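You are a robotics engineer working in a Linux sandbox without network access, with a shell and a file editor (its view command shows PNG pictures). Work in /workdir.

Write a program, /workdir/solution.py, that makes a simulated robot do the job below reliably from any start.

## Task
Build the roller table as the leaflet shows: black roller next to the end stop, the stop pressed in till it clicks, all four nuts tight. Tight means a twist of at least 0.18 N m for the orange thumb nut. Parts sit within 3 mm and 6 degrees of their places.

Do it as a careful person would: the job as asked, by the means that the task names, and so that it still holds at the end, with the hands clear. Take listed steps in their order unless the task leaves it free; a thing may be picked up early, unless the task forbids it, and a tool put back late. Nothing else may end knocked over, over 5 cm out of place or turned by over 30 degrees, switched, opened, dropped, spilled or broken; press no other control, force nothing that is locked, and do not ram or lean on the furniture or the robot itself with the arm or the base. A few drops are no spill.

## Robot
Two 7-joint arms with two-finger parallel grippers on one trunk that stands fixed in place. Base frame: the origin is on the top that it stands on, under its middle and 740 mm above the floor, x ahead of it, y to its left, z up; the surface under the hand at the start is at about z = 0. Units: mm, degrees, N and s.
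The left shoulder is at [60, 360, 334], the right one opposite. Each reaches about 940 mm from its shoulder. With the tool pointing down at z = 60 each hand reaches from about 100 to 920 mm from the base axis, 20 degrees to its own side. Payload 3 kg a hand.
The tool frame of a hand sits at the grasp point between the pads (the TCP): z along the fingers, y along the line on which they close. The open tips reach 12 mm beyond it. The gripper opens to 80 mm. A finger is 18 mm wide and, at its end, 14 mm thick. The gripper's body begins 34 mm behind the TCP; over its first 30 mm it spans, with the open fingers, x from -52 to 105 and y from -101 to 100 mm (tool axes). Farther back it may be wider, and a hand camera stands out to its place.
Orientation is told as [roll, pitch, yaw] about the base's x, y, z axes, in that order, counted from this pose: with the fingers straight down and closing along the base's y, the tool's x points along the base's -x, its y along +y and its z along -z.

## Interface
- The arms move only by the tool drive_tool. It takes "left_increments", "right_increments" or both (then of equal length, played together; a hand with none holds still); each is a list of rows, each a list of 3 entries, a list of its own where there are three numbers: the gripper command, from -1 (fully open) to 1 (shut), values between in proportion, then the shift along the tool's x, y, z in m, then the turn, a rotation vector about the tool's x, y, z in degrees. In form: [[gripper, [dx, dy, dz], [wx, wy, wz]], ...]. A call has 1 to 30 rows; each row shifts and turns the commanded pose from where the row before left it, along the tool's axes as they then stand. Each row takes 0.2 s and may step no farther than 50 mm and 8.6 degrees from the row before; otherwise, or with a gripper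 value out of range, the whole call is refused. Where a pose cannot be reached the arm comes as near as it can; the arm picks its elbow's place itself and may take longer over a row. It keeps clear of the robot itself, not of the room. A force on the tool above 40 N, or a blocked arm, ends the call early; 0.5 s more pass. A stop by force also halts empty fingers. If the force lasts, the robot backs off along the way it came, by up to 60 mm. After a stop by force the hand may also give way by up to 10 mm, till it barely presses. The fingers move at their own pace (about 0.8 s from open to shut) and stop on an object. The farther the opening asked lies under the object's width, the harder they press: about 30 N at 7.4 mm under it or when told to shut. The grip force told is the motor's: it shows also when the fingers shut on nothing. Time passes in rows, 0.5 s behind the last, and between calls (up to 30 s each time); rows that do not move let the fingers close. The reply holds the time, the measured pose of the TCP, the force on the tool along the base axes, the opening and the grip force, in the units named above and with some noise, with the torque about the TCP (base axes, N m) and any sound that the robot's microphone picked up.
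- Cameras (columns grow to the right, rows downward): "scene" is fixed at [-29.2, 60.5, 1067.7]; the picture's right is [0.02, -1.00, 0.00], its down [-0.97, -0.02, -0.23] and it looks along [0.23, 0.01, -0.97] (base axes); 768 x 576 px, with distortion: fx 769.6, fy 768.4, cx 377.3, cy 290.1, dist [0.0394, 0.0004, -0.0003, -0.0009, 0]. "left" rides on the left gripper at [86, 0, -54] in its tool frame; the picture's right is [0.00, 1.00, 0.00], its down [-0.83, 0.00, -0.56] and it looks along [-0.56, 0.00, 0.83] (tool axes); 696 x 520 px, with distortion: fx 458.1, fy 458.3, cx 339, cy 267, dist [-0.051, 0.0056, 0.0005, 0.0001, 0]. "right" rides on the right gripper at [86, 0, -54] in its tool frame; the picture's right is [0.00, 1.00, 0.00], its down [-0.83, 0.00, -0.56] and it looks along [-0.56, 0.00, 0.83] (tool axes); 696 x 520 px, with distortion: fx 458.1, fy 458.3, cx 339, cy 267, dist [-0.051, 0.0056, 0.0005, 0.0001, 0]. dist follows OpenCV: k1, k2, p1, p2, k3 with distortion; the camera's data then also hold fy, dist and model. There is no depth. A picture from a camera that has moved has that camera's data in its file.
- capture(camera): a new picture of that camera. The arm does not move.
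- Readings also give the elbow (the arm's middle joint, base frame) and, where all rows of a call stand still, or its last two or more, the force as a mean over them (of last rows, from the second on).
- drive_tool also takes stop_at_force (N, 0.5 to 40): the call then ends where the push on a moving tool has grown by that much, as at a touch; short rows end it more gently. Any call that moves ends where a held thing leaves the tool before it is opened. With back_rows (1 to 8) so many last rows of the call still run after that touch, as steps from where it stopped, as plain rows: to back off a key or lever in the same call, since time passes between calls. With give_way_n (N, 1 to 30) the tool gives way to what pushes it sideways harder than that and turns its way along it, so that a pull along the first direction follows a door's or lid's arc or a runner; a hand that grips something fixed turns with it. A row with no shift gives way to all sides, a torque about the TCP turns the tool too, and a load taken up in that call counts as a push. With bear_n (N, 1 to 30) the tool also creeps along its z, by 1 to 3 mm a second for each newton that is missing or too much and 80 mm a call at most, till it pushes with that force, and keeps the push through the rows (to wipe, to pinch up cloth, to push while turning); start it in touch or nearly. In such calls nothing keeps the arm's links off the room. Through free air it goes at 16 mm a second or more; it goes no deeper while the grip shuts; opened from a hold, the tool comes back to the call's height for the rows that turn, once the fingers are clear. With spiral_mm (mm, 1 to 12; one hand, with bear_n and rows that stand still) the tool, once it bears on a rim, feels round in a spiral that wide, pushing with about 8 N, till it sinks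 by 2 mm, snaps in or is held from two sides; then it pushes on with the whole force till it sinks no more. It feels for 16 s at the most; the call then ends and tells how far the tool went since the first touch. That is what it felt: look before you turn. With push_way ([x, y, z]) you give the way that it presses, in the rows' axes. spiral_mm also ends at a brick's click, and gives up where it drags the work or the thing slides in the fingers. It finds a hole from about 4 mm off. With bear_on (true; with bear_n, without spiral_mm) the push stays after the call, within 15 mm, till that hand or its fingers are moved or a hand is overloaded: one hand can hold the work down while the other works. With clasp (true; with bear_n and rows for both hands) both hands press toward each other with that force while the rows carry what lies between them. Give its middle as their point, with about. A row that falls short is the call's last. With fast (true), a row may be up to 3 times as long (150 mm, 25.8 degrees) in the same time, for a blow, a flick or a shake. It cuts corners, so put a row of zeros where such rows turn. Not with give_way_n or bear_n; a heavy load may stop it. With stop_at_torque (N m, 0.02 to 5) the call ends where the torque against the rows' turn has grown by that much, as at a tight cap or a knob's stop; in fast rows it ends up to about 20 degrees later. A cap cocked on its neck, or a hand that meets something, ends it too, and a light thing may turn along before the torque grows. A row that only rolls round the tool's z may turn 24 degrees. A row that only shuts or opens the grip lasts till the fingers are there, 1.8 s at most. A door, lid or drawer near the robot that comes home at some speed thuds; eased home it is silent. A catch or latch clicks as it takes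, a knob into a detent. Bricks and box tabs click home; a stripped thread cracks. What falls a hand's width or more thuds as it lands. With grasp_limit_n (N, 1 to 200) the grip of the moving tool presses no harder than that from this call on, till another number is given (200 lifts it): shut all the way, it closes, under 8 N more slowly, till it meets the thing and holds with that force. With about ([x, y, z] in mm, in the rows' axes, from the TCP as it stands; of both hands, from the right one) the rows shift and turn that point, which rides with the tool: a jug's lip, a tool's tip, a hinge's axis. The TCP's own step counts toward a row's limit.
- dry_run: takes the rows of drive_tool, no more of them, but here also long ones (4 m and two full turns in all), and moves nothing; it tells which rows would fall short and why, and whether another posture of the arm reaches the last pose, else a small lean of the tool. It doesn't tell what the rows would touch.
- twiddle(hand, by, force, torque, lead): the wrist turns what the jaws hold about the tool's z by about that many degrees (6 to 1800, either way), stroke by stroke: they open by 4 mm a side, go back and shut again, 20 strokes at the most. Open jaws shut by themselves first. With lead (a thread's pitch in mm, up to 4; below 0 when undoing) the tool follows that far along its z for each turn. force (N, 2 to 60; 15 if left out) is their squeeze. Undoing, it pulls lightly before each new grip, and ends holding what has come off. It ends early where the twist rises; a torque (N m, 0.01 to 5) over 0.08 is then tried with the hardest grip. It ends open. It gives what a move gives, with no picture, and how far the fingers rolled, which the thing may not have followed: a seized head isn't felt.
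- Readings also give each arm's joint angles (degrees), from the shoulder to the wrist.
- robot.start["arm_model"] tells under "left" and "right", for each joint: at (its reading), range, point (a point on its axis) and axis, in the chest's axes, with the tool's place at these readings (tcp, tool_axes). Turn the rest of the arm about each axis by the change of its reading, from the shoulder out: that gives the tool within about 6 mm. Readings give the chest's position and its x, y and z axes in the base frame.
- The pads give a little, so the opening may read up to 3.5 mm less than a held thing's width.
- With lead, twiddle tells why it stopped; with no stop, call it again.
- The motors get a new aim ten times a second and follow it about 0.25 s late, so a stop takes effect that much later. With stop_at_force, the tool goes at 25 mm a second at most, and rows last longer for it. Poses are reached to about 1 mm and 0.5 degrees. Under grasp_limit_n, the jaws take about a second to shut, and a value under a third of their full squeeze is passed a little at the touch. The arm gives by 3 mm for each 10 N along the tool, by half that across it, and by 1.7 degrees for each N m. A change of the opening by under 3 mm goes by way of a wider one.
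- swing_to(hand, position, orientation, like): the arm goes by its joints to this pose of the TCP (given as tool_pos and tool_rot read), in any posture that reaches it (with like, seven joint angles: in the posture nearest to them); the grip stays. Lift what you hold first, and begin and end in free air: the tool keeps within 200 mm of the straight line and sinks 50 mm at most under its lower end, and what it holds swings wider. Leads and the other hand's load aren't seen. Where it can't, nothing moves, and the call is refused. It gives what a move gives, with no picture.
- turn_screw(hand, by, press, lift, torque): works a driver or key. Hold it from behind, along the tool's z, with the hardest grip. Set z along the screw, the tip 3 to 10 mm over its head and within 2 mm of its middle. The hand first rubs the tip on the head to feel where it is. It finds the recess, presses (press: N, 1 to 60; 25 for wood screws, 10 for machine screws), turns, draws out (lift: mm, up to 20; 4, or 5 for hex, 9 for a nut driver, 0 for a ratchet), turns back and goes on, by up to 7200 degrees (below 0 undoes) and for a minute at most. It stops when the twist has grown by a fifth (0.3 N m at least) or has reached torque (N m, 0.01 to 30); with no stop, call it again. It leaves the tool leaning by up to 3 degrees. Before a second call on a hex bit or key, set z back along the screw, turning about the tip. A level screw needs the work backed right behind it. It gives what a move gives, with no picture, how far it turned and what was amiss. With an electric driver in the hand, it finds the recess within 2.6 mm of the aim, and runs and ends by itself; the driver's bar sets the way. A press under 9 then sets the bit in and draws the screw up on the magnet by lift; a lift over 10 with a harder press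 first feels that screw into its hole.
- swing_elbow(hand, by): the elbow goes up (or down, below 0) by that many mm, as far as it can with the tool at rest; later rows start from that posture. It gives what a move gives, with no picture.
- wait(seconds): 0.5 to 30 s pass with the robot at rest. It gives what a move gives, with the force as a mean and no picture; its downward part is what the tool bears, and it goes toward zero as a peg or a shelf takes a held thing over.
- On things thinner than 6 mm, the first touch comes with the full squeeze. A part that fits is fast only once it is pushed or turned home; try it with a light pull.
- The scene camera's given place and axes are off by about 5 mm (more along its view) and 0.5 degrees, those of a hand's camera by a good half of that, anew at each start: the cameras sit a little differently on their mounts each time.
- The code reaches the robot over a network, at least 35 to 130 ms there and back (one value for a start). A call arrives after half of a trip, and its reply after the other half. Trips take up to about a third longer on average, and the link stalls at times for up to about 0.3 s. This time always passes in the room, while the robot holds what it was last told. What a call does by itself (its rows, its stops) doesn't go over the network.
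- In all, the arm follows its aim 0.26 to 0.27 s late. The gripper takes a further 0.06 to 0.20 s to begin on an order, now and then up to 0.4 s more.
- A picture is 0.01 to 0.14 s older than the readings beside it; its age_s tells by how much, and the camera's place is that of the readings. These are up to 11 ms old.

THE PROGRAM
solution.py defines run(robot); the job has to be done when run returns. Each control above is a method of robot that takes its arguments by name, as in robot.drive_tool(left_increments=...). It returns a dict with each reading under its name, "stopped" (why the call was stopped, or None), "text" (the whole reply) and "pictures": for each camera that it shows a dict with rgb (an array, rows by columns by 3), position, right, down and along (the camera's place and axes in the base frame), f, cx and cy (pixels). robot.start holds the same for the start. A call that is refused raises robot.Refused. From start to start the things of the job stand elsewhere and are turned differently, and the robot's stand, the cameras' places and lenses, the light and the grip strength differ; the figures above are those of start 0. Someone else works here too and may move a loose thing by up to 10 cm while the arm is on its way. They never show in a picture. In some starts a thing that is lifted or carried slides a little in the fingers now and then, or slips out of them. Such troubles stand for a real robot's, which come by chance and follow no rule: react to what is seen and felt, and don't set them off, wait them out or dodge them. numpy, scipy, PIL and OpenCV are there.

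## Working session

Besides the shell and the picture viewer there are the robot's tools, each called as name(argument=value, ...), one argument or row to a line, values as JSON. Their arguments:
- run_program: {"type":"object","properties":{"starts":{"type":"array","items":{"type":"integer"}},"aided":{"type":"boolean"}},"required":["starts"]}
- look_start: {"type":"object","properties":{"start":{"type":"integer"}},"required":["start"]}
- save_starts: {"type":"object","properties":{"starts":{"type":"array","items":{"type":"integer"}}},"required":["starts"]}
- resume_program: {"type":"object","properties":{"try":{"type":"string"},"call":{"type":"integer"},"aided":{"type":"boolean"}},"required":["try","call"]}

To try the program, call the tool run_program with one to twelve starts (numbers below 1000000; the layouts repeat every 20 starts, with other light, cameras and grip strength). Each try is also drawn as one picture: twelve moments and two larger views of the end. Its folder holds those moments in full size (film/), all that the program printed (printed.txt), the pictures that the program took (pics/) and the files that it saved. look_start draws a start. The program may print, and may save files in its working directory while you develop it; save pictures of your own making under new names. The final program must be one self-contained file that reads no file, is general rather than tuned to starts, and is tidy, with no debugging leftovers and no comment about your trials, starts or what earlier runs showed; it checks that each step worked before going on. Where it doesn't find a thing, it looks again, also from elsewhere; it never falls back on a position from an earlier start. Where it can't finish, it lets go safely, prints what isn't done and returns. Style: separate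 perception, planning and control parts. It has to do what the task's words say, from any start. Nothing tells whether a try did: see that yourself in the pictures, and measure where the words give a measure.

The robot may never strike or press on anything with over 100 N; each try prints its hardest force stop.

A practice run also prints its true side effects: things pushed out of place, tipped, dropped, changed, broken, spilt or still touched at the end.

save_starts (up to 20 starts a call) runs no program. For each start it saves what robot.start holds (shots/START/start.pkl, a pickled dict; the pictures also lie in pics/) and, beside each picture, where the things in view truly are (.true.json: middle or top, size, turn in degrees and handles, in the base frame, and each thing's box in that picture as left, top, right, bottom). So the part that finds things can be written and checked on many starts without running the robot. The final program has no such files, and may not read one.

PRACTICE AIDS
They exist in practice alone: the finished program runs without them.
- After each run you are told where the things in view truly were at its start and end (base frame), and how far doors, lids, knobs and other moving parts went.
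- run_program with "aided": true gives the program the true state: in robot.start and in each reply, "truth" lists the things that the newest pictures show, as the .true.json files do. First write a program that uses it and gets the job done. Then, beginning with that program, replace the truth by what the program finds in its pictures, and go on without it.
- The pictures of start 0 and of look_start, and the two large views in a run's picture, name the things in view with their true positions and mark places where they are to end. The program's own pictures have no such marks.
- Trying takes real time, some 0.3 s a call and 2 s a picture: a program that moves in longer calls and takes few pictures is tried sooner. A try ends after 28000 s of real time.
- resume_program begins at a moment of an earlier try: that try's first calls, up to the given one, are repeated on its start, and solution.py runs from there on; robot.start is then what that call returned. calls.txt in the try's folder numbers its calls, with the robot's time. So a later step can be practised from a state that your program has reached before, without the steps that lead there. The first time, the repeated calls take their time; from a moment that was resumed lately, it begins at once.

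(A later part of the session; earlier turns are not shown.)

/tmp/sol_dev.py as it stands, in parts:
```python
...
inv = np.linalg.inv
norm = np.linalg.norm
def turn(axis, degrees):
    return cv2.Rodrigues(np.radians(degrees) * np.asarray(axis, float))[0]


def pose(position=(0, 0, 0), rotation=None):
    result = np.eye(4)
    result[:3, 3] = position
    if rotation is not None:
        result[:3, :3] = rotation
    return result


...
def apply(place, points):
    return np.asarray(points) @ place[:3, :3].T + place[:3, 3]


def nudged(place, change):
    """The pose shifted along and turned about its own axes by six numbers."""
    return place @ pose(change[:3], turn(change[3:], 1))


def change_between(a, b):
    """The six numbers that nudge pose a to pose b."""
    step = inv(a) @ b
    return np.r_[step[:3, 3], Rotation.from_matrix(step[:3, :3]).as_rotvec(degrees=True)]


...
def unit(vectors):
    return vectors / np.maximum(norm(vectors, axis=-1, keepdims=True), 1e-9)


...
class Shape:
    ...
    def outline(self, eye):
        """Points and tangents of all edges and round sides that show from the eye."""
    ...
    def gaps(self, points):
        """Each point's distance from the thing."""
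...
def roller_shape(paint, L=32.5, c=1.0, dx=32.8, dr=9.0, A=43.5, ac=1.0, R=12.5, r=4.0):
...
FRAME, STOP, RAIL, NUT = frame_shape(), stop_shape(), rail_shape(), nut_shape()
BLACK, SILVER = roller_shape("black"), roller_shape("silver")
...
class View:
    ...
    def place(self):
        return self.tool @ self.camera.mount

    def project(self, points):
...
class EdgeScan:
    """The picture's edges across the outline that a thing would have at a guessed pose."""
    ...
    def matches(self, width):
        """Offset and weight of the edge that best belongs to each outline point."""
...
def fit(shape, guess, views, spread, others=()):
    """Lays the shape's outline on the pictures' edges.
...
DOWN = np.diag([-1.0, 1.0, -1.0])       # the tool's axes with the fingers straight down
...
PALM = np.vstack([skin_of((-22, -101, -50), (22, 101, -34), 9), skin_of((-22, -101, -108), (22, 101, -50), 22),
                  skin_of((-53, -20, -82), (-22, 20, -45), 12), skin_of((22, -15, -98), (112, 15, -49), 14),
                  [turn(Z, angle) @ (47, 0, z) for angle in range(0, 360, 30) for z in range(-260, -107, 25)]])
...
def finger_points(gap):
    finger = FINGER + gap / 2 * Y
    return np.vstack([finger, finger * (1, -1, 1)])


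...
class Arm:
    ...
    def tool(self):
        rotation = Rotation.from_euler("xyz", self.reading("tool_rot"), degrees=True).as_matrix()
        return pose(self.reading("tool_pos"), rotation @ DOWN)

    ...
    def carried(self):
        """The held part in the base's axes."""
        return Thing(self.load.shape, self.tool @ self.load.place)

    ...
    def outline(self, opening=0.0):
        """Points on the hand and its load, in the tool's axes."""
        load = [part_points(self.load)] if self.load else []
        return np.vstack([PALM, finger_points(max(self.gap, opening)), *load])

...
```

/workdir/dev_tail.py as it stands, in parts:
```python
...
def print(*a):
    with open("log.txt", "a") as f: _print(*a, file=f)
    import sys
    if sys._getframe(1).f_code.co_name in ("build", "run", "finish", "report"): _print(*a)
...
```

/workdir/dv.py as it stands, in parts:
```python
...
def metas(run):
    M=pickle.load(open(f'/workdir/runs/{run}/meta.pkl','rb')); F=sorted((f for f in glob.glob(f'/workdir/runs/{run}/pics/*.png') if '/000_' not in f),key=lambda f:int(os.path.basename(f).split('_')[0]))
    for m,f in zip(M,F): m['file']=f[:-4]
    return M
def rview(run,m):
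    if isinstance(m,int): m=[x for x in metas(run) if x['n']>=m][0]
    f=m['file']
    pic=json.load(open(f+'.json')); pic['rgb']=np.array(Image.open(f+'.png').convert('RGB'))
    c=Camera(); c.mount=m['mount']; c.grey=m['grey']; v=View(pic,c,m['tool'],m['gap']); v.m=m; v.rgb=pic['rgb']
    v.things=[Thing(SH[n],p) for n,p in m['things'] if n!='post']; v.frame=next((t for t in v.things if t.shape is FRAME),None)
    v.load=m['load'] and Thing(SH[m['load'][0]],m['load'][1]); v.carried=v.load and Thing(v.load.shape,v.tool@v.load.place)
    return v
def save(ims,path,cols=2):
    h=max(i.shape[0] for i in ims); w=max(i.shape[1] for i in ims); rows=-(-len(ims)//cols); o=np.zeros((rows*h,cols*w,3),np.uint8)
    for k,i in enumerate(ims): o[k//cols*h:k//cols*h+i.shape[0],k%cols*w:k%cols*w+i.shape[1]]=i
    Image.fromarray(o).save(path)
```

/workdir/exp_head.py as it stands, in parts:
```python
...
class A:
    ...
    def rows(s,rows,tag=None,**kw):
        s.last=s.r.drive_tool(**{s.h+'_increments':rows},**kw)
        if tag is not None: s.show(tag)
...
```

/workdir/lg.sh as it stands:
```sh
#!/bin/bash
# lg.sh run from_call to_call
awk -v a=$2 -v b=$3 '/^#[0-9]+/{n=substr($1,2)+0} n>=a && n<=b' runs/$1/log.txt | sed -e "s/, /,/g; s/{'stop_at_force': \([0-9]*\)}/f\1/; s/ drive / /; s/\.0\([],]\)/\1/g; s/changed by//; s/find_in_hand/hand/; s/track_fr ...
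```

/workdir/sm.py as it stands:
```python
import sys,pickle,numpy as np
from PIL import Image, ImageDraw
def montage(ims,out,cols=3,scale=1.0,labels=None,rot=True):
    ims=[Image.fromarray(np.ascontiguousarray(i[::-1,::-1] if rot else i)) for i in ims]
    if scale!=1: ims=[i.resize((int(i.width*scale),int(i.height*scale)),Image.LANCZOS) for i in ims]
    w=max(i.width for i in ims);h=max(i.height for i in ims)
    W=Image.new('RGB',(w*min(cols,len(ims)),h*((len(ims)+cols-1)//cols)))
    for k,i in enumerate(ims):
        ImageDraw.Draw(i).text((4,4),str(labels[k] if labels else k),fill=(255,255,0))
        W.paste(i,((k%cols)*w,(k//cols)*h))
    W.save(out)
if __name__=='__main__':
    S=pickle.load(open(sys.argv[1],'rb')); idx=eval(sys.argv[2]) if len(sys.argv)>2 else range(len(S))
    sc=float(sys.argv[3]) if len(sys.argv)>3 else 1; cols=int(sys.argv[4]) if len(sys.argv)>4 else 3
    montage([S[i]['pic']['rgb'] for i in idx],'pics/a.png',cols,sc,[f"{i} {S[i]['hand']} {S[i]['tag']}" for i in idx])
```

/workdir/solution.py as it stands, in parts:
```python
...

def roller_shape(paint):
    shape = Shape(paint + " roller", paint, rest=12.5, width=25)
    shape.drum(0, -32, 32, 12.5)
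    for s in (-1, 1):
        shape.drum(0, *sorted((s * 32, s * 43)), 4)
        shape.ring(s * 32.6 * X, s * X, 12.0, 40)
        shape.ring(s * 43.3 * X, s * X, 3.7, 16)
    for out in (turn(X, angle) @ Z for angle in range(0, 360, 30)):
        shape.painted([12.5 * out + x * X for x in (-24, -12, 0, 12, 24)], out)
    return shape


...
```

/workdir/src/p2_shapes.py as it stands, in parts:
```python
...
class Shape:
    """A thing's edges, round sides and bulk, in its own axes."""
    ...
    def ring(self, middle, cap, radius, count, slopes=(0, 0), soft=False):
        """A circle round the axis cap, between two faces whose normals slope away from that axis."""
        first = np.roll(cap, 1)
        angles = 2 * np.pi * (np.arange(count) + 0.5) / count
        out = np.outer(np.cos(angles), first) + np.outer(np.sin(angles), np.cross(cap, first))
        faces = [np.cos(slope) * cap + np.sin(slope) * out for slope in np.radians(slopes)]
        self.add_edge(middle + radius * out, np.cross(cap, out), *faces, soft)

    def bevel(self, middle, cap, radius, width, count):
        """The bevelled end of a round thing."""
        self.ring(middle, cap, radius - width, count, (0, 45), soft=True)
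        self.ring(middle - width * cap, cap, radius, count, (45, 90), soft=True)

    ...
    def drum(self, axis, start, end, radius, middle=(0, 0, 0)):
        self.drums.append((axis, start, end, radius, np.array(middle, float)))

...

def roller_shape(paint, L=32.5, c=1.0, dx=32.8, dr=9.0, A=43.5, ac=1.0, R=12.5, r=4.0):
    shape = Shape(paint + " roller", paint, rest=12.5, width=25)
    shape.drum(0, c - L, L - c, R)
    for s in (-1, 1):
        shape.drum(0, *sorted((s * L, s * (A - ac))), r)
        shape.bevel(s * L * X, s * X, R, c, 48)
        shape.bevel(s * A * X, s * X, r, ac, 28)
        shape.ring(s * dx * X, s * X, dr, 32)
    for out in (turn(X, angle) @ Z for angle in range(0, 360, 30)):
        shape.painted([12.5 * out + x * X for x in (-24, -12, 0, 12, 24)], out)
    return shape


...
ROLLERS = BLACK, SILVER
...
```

View /tmp/a.png

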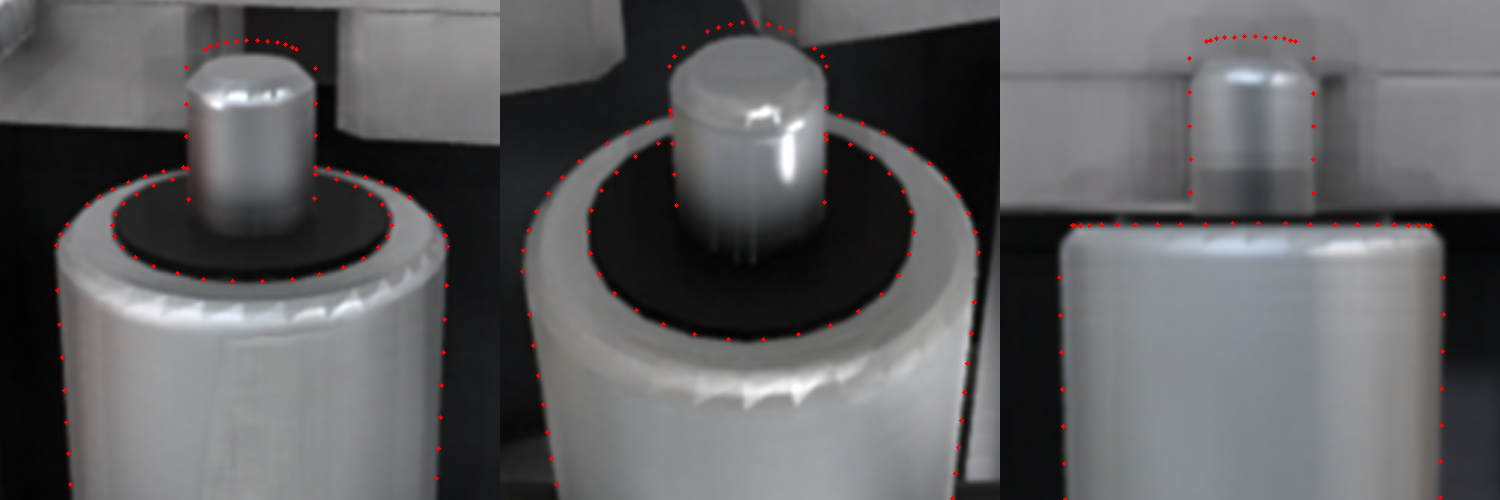

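```bash
cd /workdir && cat > /tmp/c4.py <<'EOF'
from dv import *
from scipy.optimize import least_squares
def firsts(run):
    M=metas(run); return [(a,m) for a,m in zip(M,M[1:]) if m['load'] and not a['load']]
D=[]
for run in ('014_start0','014_start3','014_start4'):
    for a,m in firsts(run):
        if 'silver' in m['load'][0]:
            v=rview(run,m); D.append([v,v.carried.place@pose((0,0,.8)),'hand'])
            v=rview(run,a); t=min((t for t in v.things if t.shape is SILVER),key=lambda t:norm(t.middle-v.tool[:3,3])); D.append([v,fit(SILVER,t.place@pose((0,0,.8)),[v],(4,4,0,0,0,3)).place,'board'])
P=dict(L=33.0, c=1.0, dx=33.4, dr=9.0, A=43.4, ac=1.0, R=12.5, r=4.0)
for it in range(5):
    sh=roller_shape('silver',**P); rows=[]; rhs=[]; K=list(P); sup=[]
    for d in D:
        v,g,k=d; r=fit(sh,g,[v],(1.5,.7,.4,0,.4,0.3)); sup.append(r.support); sc=EdgeScan(sh,r.place,v,(),np.zeros(6),4); o,w=sc.matches(1.8)
        J=[]
        for key in K:   # move each outline point with the parameter
            p=sc.points.copy(); x=abs(p[:,0]); rad=norm(p[:,1:],axis=1); ax=np.sign(p[:,:1])*X; out=unit(p*(0,1,1)); e=lambda a,b:(abs(a-b)<1e-6)[:,None]
            mv={'L':ax*(e(x,P['L'])|e(x,P['L']-P['c'])),'c':-out*e(x,P['L'])-ax*e(x,P['L']-P['c']),'dx':ax*e(x,P['dx']),'dr':out*e(x,P['dx']),
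                'A':ax*(e(x,P['A'])|e(x,P['A']-P['ac'])),'ac':-out*e(x,P['A'])-ax*e(x,P['A']-P['ac']),'R':out*(rad>11)[:,None],'r':out*(rad<5)[:,None]}[key]
            J.append(((v.project(apply(r.place,p+.01*mv))-sc.pixels)*sc.across).sum(1)/.01)
        J=np.array(J).T*np.sqrt(w)[:,None]; A=np.vstack([sc.slopes*np.sqrt(w)[:,None],np.diag(.6/np.array((1.5,.7,.15,1e-3,.15,.3)))]); J=np.vstack([J,np.zeros((6,len(K)))]); b=np.r_[o*np.sqrt(w),np.diag(.6/np.array((1.5,.7,.15,1e-3,.15,.3)))@change_between(r.place,g)]
        Q=np.eye(len(A))-A@np.linalg.pinv(A); rows.append(Q@J); rhs.append(Q@b)
    st=np.linalg.lstsq(np.vstack(rows),np.concatenate(rhs),rcond=None)[0]; P={k:P[k]+s for k,s in zip(K,st)}; print(np.mean(sup).round(2),{k:round(float(v),2) for k,v in P.items()})
sh=roller_shape('silver',**P)
for v,g,k in D:
    if k=='hand': r=fit(sh,g,[v],(2,.7,2,0,3,0.2)); print(v.m['n'],change_between(g,r.place),round(r.support,2),r.count)
EOF
python /tmp/c4.py
```

```text
0.94 {'L': 32.99, 'c': 1.13, 'dx': 33.31, 'dr': 9.02, 'A': 43.34, 'ac': 1.04, 'R': 12.52, 'r': 4.04}
0.94 {'L': 33.0, 'c': 1.17, 'dx': 33.27, 'dr': 9.04, 'A': 43.34, 'ac': 1.07, 'R': 12.52, 'r': 4.05}
0.94 {'L': 33.0, 'c': 1.18, 'dx': 33.21, 'dr': 9.07, 'A': 43.34, 'ac': 1.09, 'R': 12.52, 'r': 4.05}
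0.93 {'L': 33.02, 'c': 1.2, 'dx': 33.16, 'dr': 9.09, 'A': 43.36, 'ac': 1.13, 'R': 12.52, 'r': 4.05}
0.93 {'L': 33.02, 'c': 1.21, 'dx': 33.15, 'dr': 9.09, 'A': 43.37, 'ac': 1.15, 'R': 12.52, 'r': 4.05}
98 [-0.38  0.07 -0.03 -0.    0.58 -0.01] 0.96 84
112 [-0.75  0.1  -0.09 -0.    0.64 -0.04] 0.98 82
126 [-0.31  0.38  0.    0.   -1.13 -0.31] 0.83 78
146 [-0.04  0.1  -0.19  0.    1.07 -0.15] 0.89 82
162 [-1.    0.34  0.22 -0.    0.02 -0.  ] 0.94 89
79 [-1.59 -0.29  0.01 -0.    0.31  0.04] 0.94 84
93 [-0.9  -0.21  0.13 -0.    0.5   0.01] 0.94 83
107 [ 0.05 -0.24  0.18  0.    0.15 -0.02] 0.99 78
121 [ 0.3  -0.06  0.28  0.    0.27 -0.39] 0.95 78
166 [-1.1  -0.16 -0.01 -0.    0.68  0.2 ] 0.92 93
66 [ 0.04 -0.3   0.09 -0.    0.23  0.03] 0.96 82
116 [ 0.48 -0.21  0.64 -0.   -1.78 -0.07] 0.99 82
130 [ 0.33 -0.33  0.13  0.    0.65 -0.04] 0.95 82
144 [-0.29 -0.32  0.21  0.    0.07  0.11] 0.97 90
158 [-0.31 -0.29 -0.78 -0.    1.64 -0.04] 0.84 82
177 [-0.22 -0.81  1.19 -0.   -3.25  0.6 ] 0.88 68
```

```bash
cd /workdir && python - <<'EOF'
f='src/p2_shapes.py'; s=open(f).read()
a,b=s.index('def roller_shape('),s.index('    for out in (turn(X')
s=s[:a]+'''def roller_shape(paint):
    shape = Shape(paint + " roller", paint, rest=12.5, width=25)
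    shape.drum(0, -31.8, 31.8, 12.5)
    for s in (-1, 1):
        shape.drum(0, *sorted((s * 33, s * 42.3)), 4)
        shape.bevel(s * 33 * X, s * X, 12.5, 1.2, 48)
        shape.bevel(s * 43.35 * X, s * X, 4, 1.05, 28)
        shape.ring(s * 33.2 * X, s * X, 9.05, 32)
'''+s[b:]
open(f,'w').write(s)
EOF
./lg.sh 014_start1 37 41 150 | grep "^#"; grep -h "stop_at_force': 20" runs/014_*/log.txt | cut -c1-130; grep -c "heard" runs/014_start*/log.txt; grep -i "snap\|click\|thud\|heard" runs/014_start1/calls.txt | head -3; cat > /tmp/c5.py <<'EOF'
from dv import *
def firsts(run):
    M=metas(run); return [(a,m) for a,m in zip(M,M[1:]) if m['load'] and not a['load']]
for run in sys.argv[1:]:
    for a,m in firsts(run):
        v=rview(run,m); sh=v.load.shape
        if sh not in ROLLERS: continue
        g=v.carried.place@pose((-.6,0,.8)); R=[]
        for d in itertools.product((-2,0,2),(0,),(0,-2,-4),(0,),(-4,0,4),(0,)):
            r=fit(sh,nudged(g,np.array(d,float)),[v],(1.2,.5,1.2,0,2.2,0)); r=fit(sh,r.place,[v],(.6,.3,.6,0,1.5,.2)); sc=EdgeScan(sh,r.place,v,(),np.zeros(6),3); R.append((sc.matches(1.3)[1].mean(),change_between(g,r.place)))
        R.sort(key=lambda x:-x[0]); o=[r for r in R if norm((r[1]-R[0][1])*(1,1,1,0,.4,0))>1.2][:1]
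        print(run[-1],m['n'],sh.name[:3],round(R[0][0],2),R[0][1][[0,1,2,4]],'| next',*[(round(a,2),b[[0,2,4]]) for a,b in o])
EOF
python /tmp/c5.py 014_start{1,2,5,0,3} | sed 's/np.float64//; s/array//'
```

```text
#37 81.0 r2  [280,8.1,93.7] [0,24.9,-1.8] F [-0.3,0.8,-1.2] T -0.01 gap 11.4 q [21,140,36] 
#38 82.0 r2  [279.3,7.6,92] [-0.1,24.9,-1.7] F [0,0.4,0.1] T 0.03 gap 11.4 q [21,140,36] 
#39 85.5 r17 f20 [280.1,7.8,75.2] [-0.2,25.1,-1.8] F [-0.1,-0.3,0.4] T -0.02 gap 11.4 q [19,140,35] row 15: F  as much as was asked; the commanded pos
#40 87.4 r6  [279.8,7.6,97.5] [-0.1,25.1,-1.8] F [-0.5,0.3,0] T 0.03 gap 11.4 q [19,140,36] 
#41 88.8 r4  [279.7,7.7,97.2] [-0.1,25.1,-1.3] F [0.1,0.4,0.1] T -0.02 gap 11.4 q [19,140,36] 
#39 84.4 drive r16 {'stop_at_force': 20} [295.6, -2.5, 74.3] [0.0, 30.1, -0.5] F [-0.6, -0.2, 1.0] T 0.03 gap 11.6 q [21.0, 137.0,
#45 93.6 drive r16 {'stop_at_force': 20} [295.2, -2.5, 74.6] [0.0, 30.0, -0.5] F [-0.2, -0.4, 0.5] T -0.05 gap 11.6 q [21.0, 137.0
#39 85.5 drive r17 {'stop_at_force': 20} [280.1, 7.8, 75.2] [-0.2, 25.1, -1.8] F [-0.1, -0.3, 0.4] T -0.02 gap 11.4 q [19.0, 140.0
#45 94.5 drive r17 {'stop_at_force': 20} [280.0, 7.8, 75.3] [0.3, 25.1, -1.6] F [0.0, -0.3, 1.2] T -0.02 gap 11.4 q [19.0, 140.0, 
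#39 84.3 drive r16 {'stop_at_force': 20} [267.2, 7.4, 75.8] [0.0, 24.8, 6.6] F [0.0, -0.6, 1.4] T -0.04 gap 11.6 q [23.0, 140.0, 3
#40 84.3 drive r16 {'stop_at_force': 20} [268.0, 15.6, 74.8] [-0.3, 29.9, 4.3] F [-1.2, -0.3, 0.5] T -0.03 gap 11.5 q [-1.0, 136.0
#46 92.8 drive r17 {'stop_at_force': 20} [267.5, 15.2, 74.9] [0.1, 29.9, 5.0] F [-0.3, -0.1, 0.6] T -0.03 gap 11.5 q [-0.0, 136.0,
#39 82.0 drive r16 {'stop_at_force': 20} [258.8, -4.6, 74.5] [0.0, 25.1, -2.8] F [-0.2, -0.2, 1.1] T 0.0 gap 11.6 q [24.0, 144.0, 
#39 79.7 drive r17 {'stop_at_force': 20} [274.3, 7.8, 76.3] [0.1, 24.9, 3.9] F [-0.4, 0.9, 1.7] T -0.01 gap 11.5 q [23.0, 140.0, 3
#45 88.2 drive r17 {'stop_at_force': 20} [274.5, 7.5, 76.2] [-0.1, 25.0, 3.7] F [0.0, 0.1, 1.3] T -0.01 gap 11.5 q [23.0, 140.0, 3
#51 97.1 drive r17 {'stop_at_force': 20} [274.1, 7.6, 76.2] [0.0, 25.0, 3.7] F [0.0, -0.1, 2.2] T -0.04 gap 11.5 q [23.0, 140.0, 3
runs/014_start0/log.txt:3
runs/014_start1/log.txt:0
runs/014_start2/log.txt:1
runs/014_start3/log.txt:1
runs/014_start4/log.txt:1
runs/014_start5/log.txt:2
1 56 bla 0.68 [-0.71  0.17  0.    0.15] | next ((0.55), ([ 0.65, -0.68, -0.68]))
1 106 bla 0.66 [-0.26  0.16 -1.74  0.45] | next ((0.49), ([ 1.34, -2.67, -0.65]))
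1 132 sil 0.84 [-0.71  0.02  0.26  0.61] | next ((0.66), ([-0.06, -1.29, -0.64]))
1 152 sil 0.85 [0.15 0.14 0.23 0.5 ] | next ((0.51), ([ 1.54, -3.09, -2.17]))
1 166 sil 0.87 [0.8  0.16 0.6  0.55] | next ((0.44), ([-3.15,  2.08, -3.81]))
1 180 sil 0.7 [-0.58  0.05  0.42  0.74] | next ((0.53), ([-2.85,  1.13, -1.7 ]))
1 196 sil 0.83 [0.23 0.16 0.48 0.56] | next ((0.37), ([-2.99, -0.5 , -2.44]))
2 50 bla 0.73 [-0.15 -0.03  0.04  0.15] | next ((0.6), ([ 0.92, -0.6 , -0.52]))
2 96 sil 0.85 [ 0.49 -0.04 -1.16  0.27] | next ((0.45), ([ 0.08, -0.94,  3.54]))
2 119 sil 0.81 [0.95 0.15 0.26 0.81] | next ((0.5), ([-3.42, -0.49,  3.29]))
2 139 sil 0.6 [1.11 0.55 0.58 2.07] | next ((0.59), ([ 0.21,  0.93, -0.98]))
2 155 sil 0.85 [ 0.99 -0.08  0.57  0.17] | next ((0.52), ([ 0.63, -3.5 , -1.5 ]))
2 178 sil 0.78 [ 0.47 -0.01 -2.39 -3.95] | next ((0.49), ([ 2.81, -2.81, -2.35]))
5 62 bla 0.68 [-0.78 -0.01  0.22  0.1 ] | next ((0.44), ([ 0.64, -2.69,  3.2 ]))
5 128 bla 0.68 [-0.45 -0.03 -3.85  2.15] | next ((0.52), ([ 0.23, -2.28, -1.3 ]))
5 150 sil 0.81 [0.75 0.08 2.15 0.66] | next ((0.68), ([ 1.37,  0.81, -0.95]))
5 164 sil 0.79 [0.55 0.07 1.38 0.67] | next ((0.54), ([ 2.74, -3.69, -3.73]))
5 214 sil 0.81 [ 0.48  0.09 -0.32  0.89] | next ((0.36), ([-1.92,  1.62, -4.58]))
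5 228 sil 0.83 [ 1.26 -0.   -0.97  0.87] | next ((0.52), ([ 1.13, -2.52,  5.11]))
5 254 sil 0.75 [0.81 0.1  0.46 0.29] | next ((0.62), ([1.94, 0.18, 2.58]))
5 276 sil 0.78 [-0.74 -0.18 -0.27  0.17] | next ((0.55), ([-0.07, -1.37, -1.01]))
0 56 bla 0.69 [-0.26  0.31 -0.15  0.01] | next ((0.53), ([ 1.43, -1.11, -1.26]))
0 98 sil 0.82 [0.15 0.07 0.04 0.85] | next ((0.68), ([ 0.63, -0.99, -0.91]))
0 112 sil 0.83 [-0.2   0.11  0.03  0.87] | next ((0.69), ([ 0.13, -1.05, -1.11]))
0 126 sil 0.83 [ 0.18  0.4   0.38 -0.5 ] | next ((0.67), ([ 0.19, -0.39,  2.94]))
0 146 sil 0.8 [ 0.52  0.1  -0.1   1.34] | next ((0.65), ([ 0.79, -2.12, -0.49]))
0 162 sil 0.85 [-0.52  0.34  0.29  0.23] | next ((0.51), ([-0.34, -1.91,  3.02]))
3 57 bla 0.68 [-0.21 -0.12 -0.17  0.14] | next ((0.54), ([ 1.37, -1.11, -1.05]))
3 79 sil 0.83 [-1.05 -0.29  0.09  0.54] | next ((0.6), ([-0.28, -1.99, -0.5 ]))
3 93 sil 0.84 [-0.36 -0.21  0.26  0.71] | next ((0.45), ([2.38, 0.46, 0.37]))
3 107 sil 0.84 [ 0.68 -0.24  0.33  0.66] | next ((0.65), ([ 1.28,  1.28, -3.99]))
3 121 sil 0.74 [ 0.89 -0.05  0.36  0.24] | next ((0.68), ([1.9 , 0.15, 3.34]))
3 166 sil 0.81 [-0.54 -0.15  0.09  0.92] | next ((0.54), ([-0.02, -3.19,  0.07]))
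```

```bash
cd /workdir && grep -h "heard" runs/014_start[05]/log.txt | sed 's/T -\?0.*gap/gap/; s/row 1.*stop.;//' | cut -c1-60,100-300; cat > /tmp/c2.py <<'EOF'
from dv import *
ims=[]
def firsts(run):
    M=metas(run); return [m for a,m in zip(M,M[1:]) if m['load'] and not a['load']]
for run,k in (('014_start0',0),('014_start4',0),('014_start0',7),):
    v=rview(run,firsts(run)[k]); t=v.carried; r=fit(t.shape,t.place,[v],(2,1,0,0,0,0)); print(v.m['n'],change_between(t.place,r.place),r.support); t.place=r.place
    im=cv2.resize(np.clip(v.image,0,255).astype(np.uint8),None,fx=2.5,fy=2.5,interpolation=cv2.INTER_CUBIC)
    Pn,_=t.shape.outline(apply(inv(t.place),v.place[:3,3])); px=(v.project(apply(t.place,Pn))+.5)*2.5-.5
    for p in px: cv2.circle(im,tuple(np.round(p).astype(int).tolist()),2,(0,255,255),-1)
    y=max(0,int(px[:,1].min())-40); ims.append(im[y:y+650,620:1080])
save(ims,'/tmp/a.png',3)
EOF
python /tmp/c2.py
```

```text
#39 84.4 drive r16 {'stop_at_force': 20} [295.6, -2.5, 74.3]gap 11.6 q [21.0, 137.0, 32.0] row 16 (right): F changed by as much as was asked; the commanded pose now lies on the row' ['heard: snap']
#40 86.4 drive r7  [295.3, -2.4, 100.4] [0.1, 30.1, -0.5] F 0, 32.0]  ['heard: pop']
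#45 93.6 drive r16 {'stop_at_force': 20} [295.2, -2.5, 74.6]gap 11.6 q [21.0, 137.0, 32.0] row 15 (right): F changed by as much as was asked; the commanded pose now lies on the row' ['heard: snap']
#51 97.1 drive r17 {'stop_at_force': 20} [274.1, 7.6, 76.2]  11.5 q [23.0, 140.0, 34.0] row 16 (right): F changed by as much as was asked; the commanded pose now lies on the row' ['heard: snap']
#138 230.2 drive r1  [272.5, 52.0, 52.2] [12.5, -16.9, 179.9 130.0, -122.0]  ['heard: pop']
36 [ 1.04  0.34  0.    0.    0.   -0.  ] 0.8461538461538461
36 [ 1.3  -0.15 -0.    0.    0.    0.  ] 0.9230769230769231
184 [ 0.07 -0.09 -0.    0.   -0.    0.  ] 0.92
```

View /tmp/a.png

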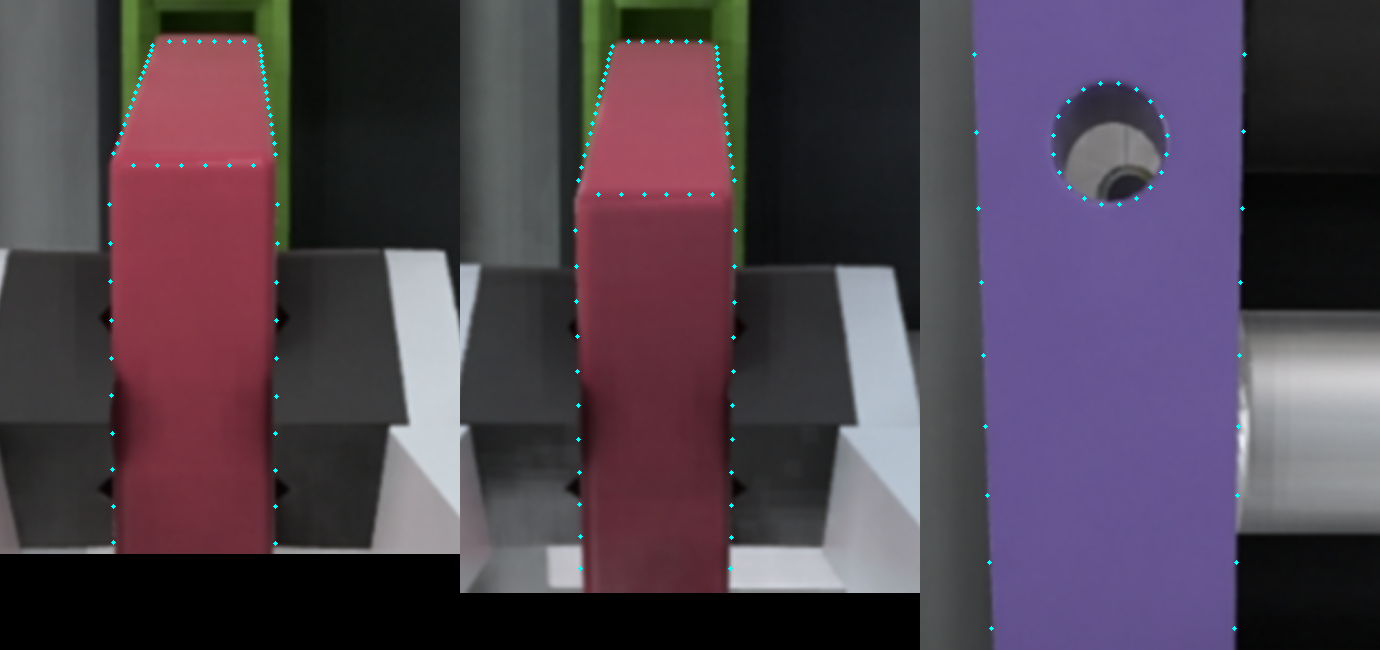

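```bash
cd /workdir && ./lg.sh 014_start5 127 140 150 | grep -v "fit frame"; cat > /tmp/c1.py <<'EOF'
from dv import *
v=rview('014_start5',134); fr=v.frame.place; stop=[t for t in v.things if t.shape is STOP][0]
for pos,rot,gap in (([272.5, 52.0, 52.2],[12.5, -16.9, 179.9],27.3),):
    tool = pose(pos, Rotation.from_euler('xyz', rot, degrees=True).as_matrix() @ DOWN)
    for nm,pts in (('finger',finger_points(gap)),('palm',PALM)):
        for t in (stop,v.frame):
            g = t.shape.gaps(apply(inv(t.place)@tool, pts)); i = g.argmin(); print(nm,t.shape.name,g[i], pts[i], apply(inv(fr)@tool, pts[i]))
EOF
python /tmp/c1.py
```

```text
#127 217.8 r12  [272.5,51.4,70.8] [12.2,-9.8,-178.6] F [-1,1.9,2] T 0.03 gap 23.8 q [16,133,-117]  
#128 look
   fit hand black [-0.66,-0.03,-2.98,-0,2.03,0] 0.72 87
#129 218.8 r2  [272.8,51.8,71.5] [12.3,-11.4,-179.2] F [0.7,0,2.4] T 0.02 gap 23.8 q [16,132,-118]  
#130 219.8 r2  [272.3,51.6,70] [12.2,-11.9,-178.8] F [2,-0.7,6.6] T -0.03 gap 23.8 q [16,132,-119]  
#131 221.3 r13 f5 [269.6,50.5,66] [12.2,-12.5,-178.7] F [0.3,1.3,0.1] T -0.06 gap 23.7 q [17,132,-119] row 5: F  as much as was asked; the commanded p
   height 13.62
   height 13.62
#132 222.5 r3  [268.5,50.3,73.9] [12.3,-12.5,-178.6] F [-0.3,-0.5,-0.2] T 0.01 gap 23.7 q [17,132,-120]  
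#133 223.9 r4  [270.1,51.9,74.1] [12,-11.7,-179.1] F [1,1.1,0.7] T 0.01 gap 23.7 q [17,132,-119]  
#134 look
   fit hand black [0.07,0.06,-0.11,0,4.93,-0] 0.68 96
#135 224.9 r2  [271.7,52.5,69.5] [12.7,-16.4,179.8] F [-0.9,0.2,-0.5] T -0.01 gap 23.7 q [18,130,-122]  
#136 225.9 r2  [271.8,52.6,68.5] [12.7,-16.4,179.8] F [-0.7,0.3,-0.3] T 0.01 gap 23.7 q [18,130,-122]  
#137 228.9 r12 f5 [272.5,52,52.2] [12.5,-16.9,179.9] F [-0.3,-0.6,0.8] T 0.04 gap 23.7 q [18,130,-122] row 12: F  as much as was asked; the commanded 
   height -0.11
#138 230.2 r1  [272.5,52,52.2] [12.5,-16.9,179.9] F [-0.3,-0.5,0.6] T -0.01 gap 27.8 q [18,130,-122]  ['heard: pop']
#139 231.6 r4  [283,60.8,89.6] [12.5,-16.9,179.9] F [0.4,-0.8,0.3] T -0.01 gap 27.8 q [19,128,-123]  
#140 look
   fit check_seat black [1.06,0.23,-0,0,-0,-0] 0.89 66
== build_in silver
finger end stop 4.602398435152492 [ 10.5   39.65 -26.  ] [131.7   20.74  81.65]
finger frame 4.1035547129843 [ 9.   27.95 12.  ] [127.66   8.02  44.16]
palm end stop 10.476287182994675 [ 13.2  48.3 -34. ] [138.76  25.68  90.13]
palm frame 6.692594215068808 [  22. -101.  -34.] [-6.76 34.24 56.65]
```

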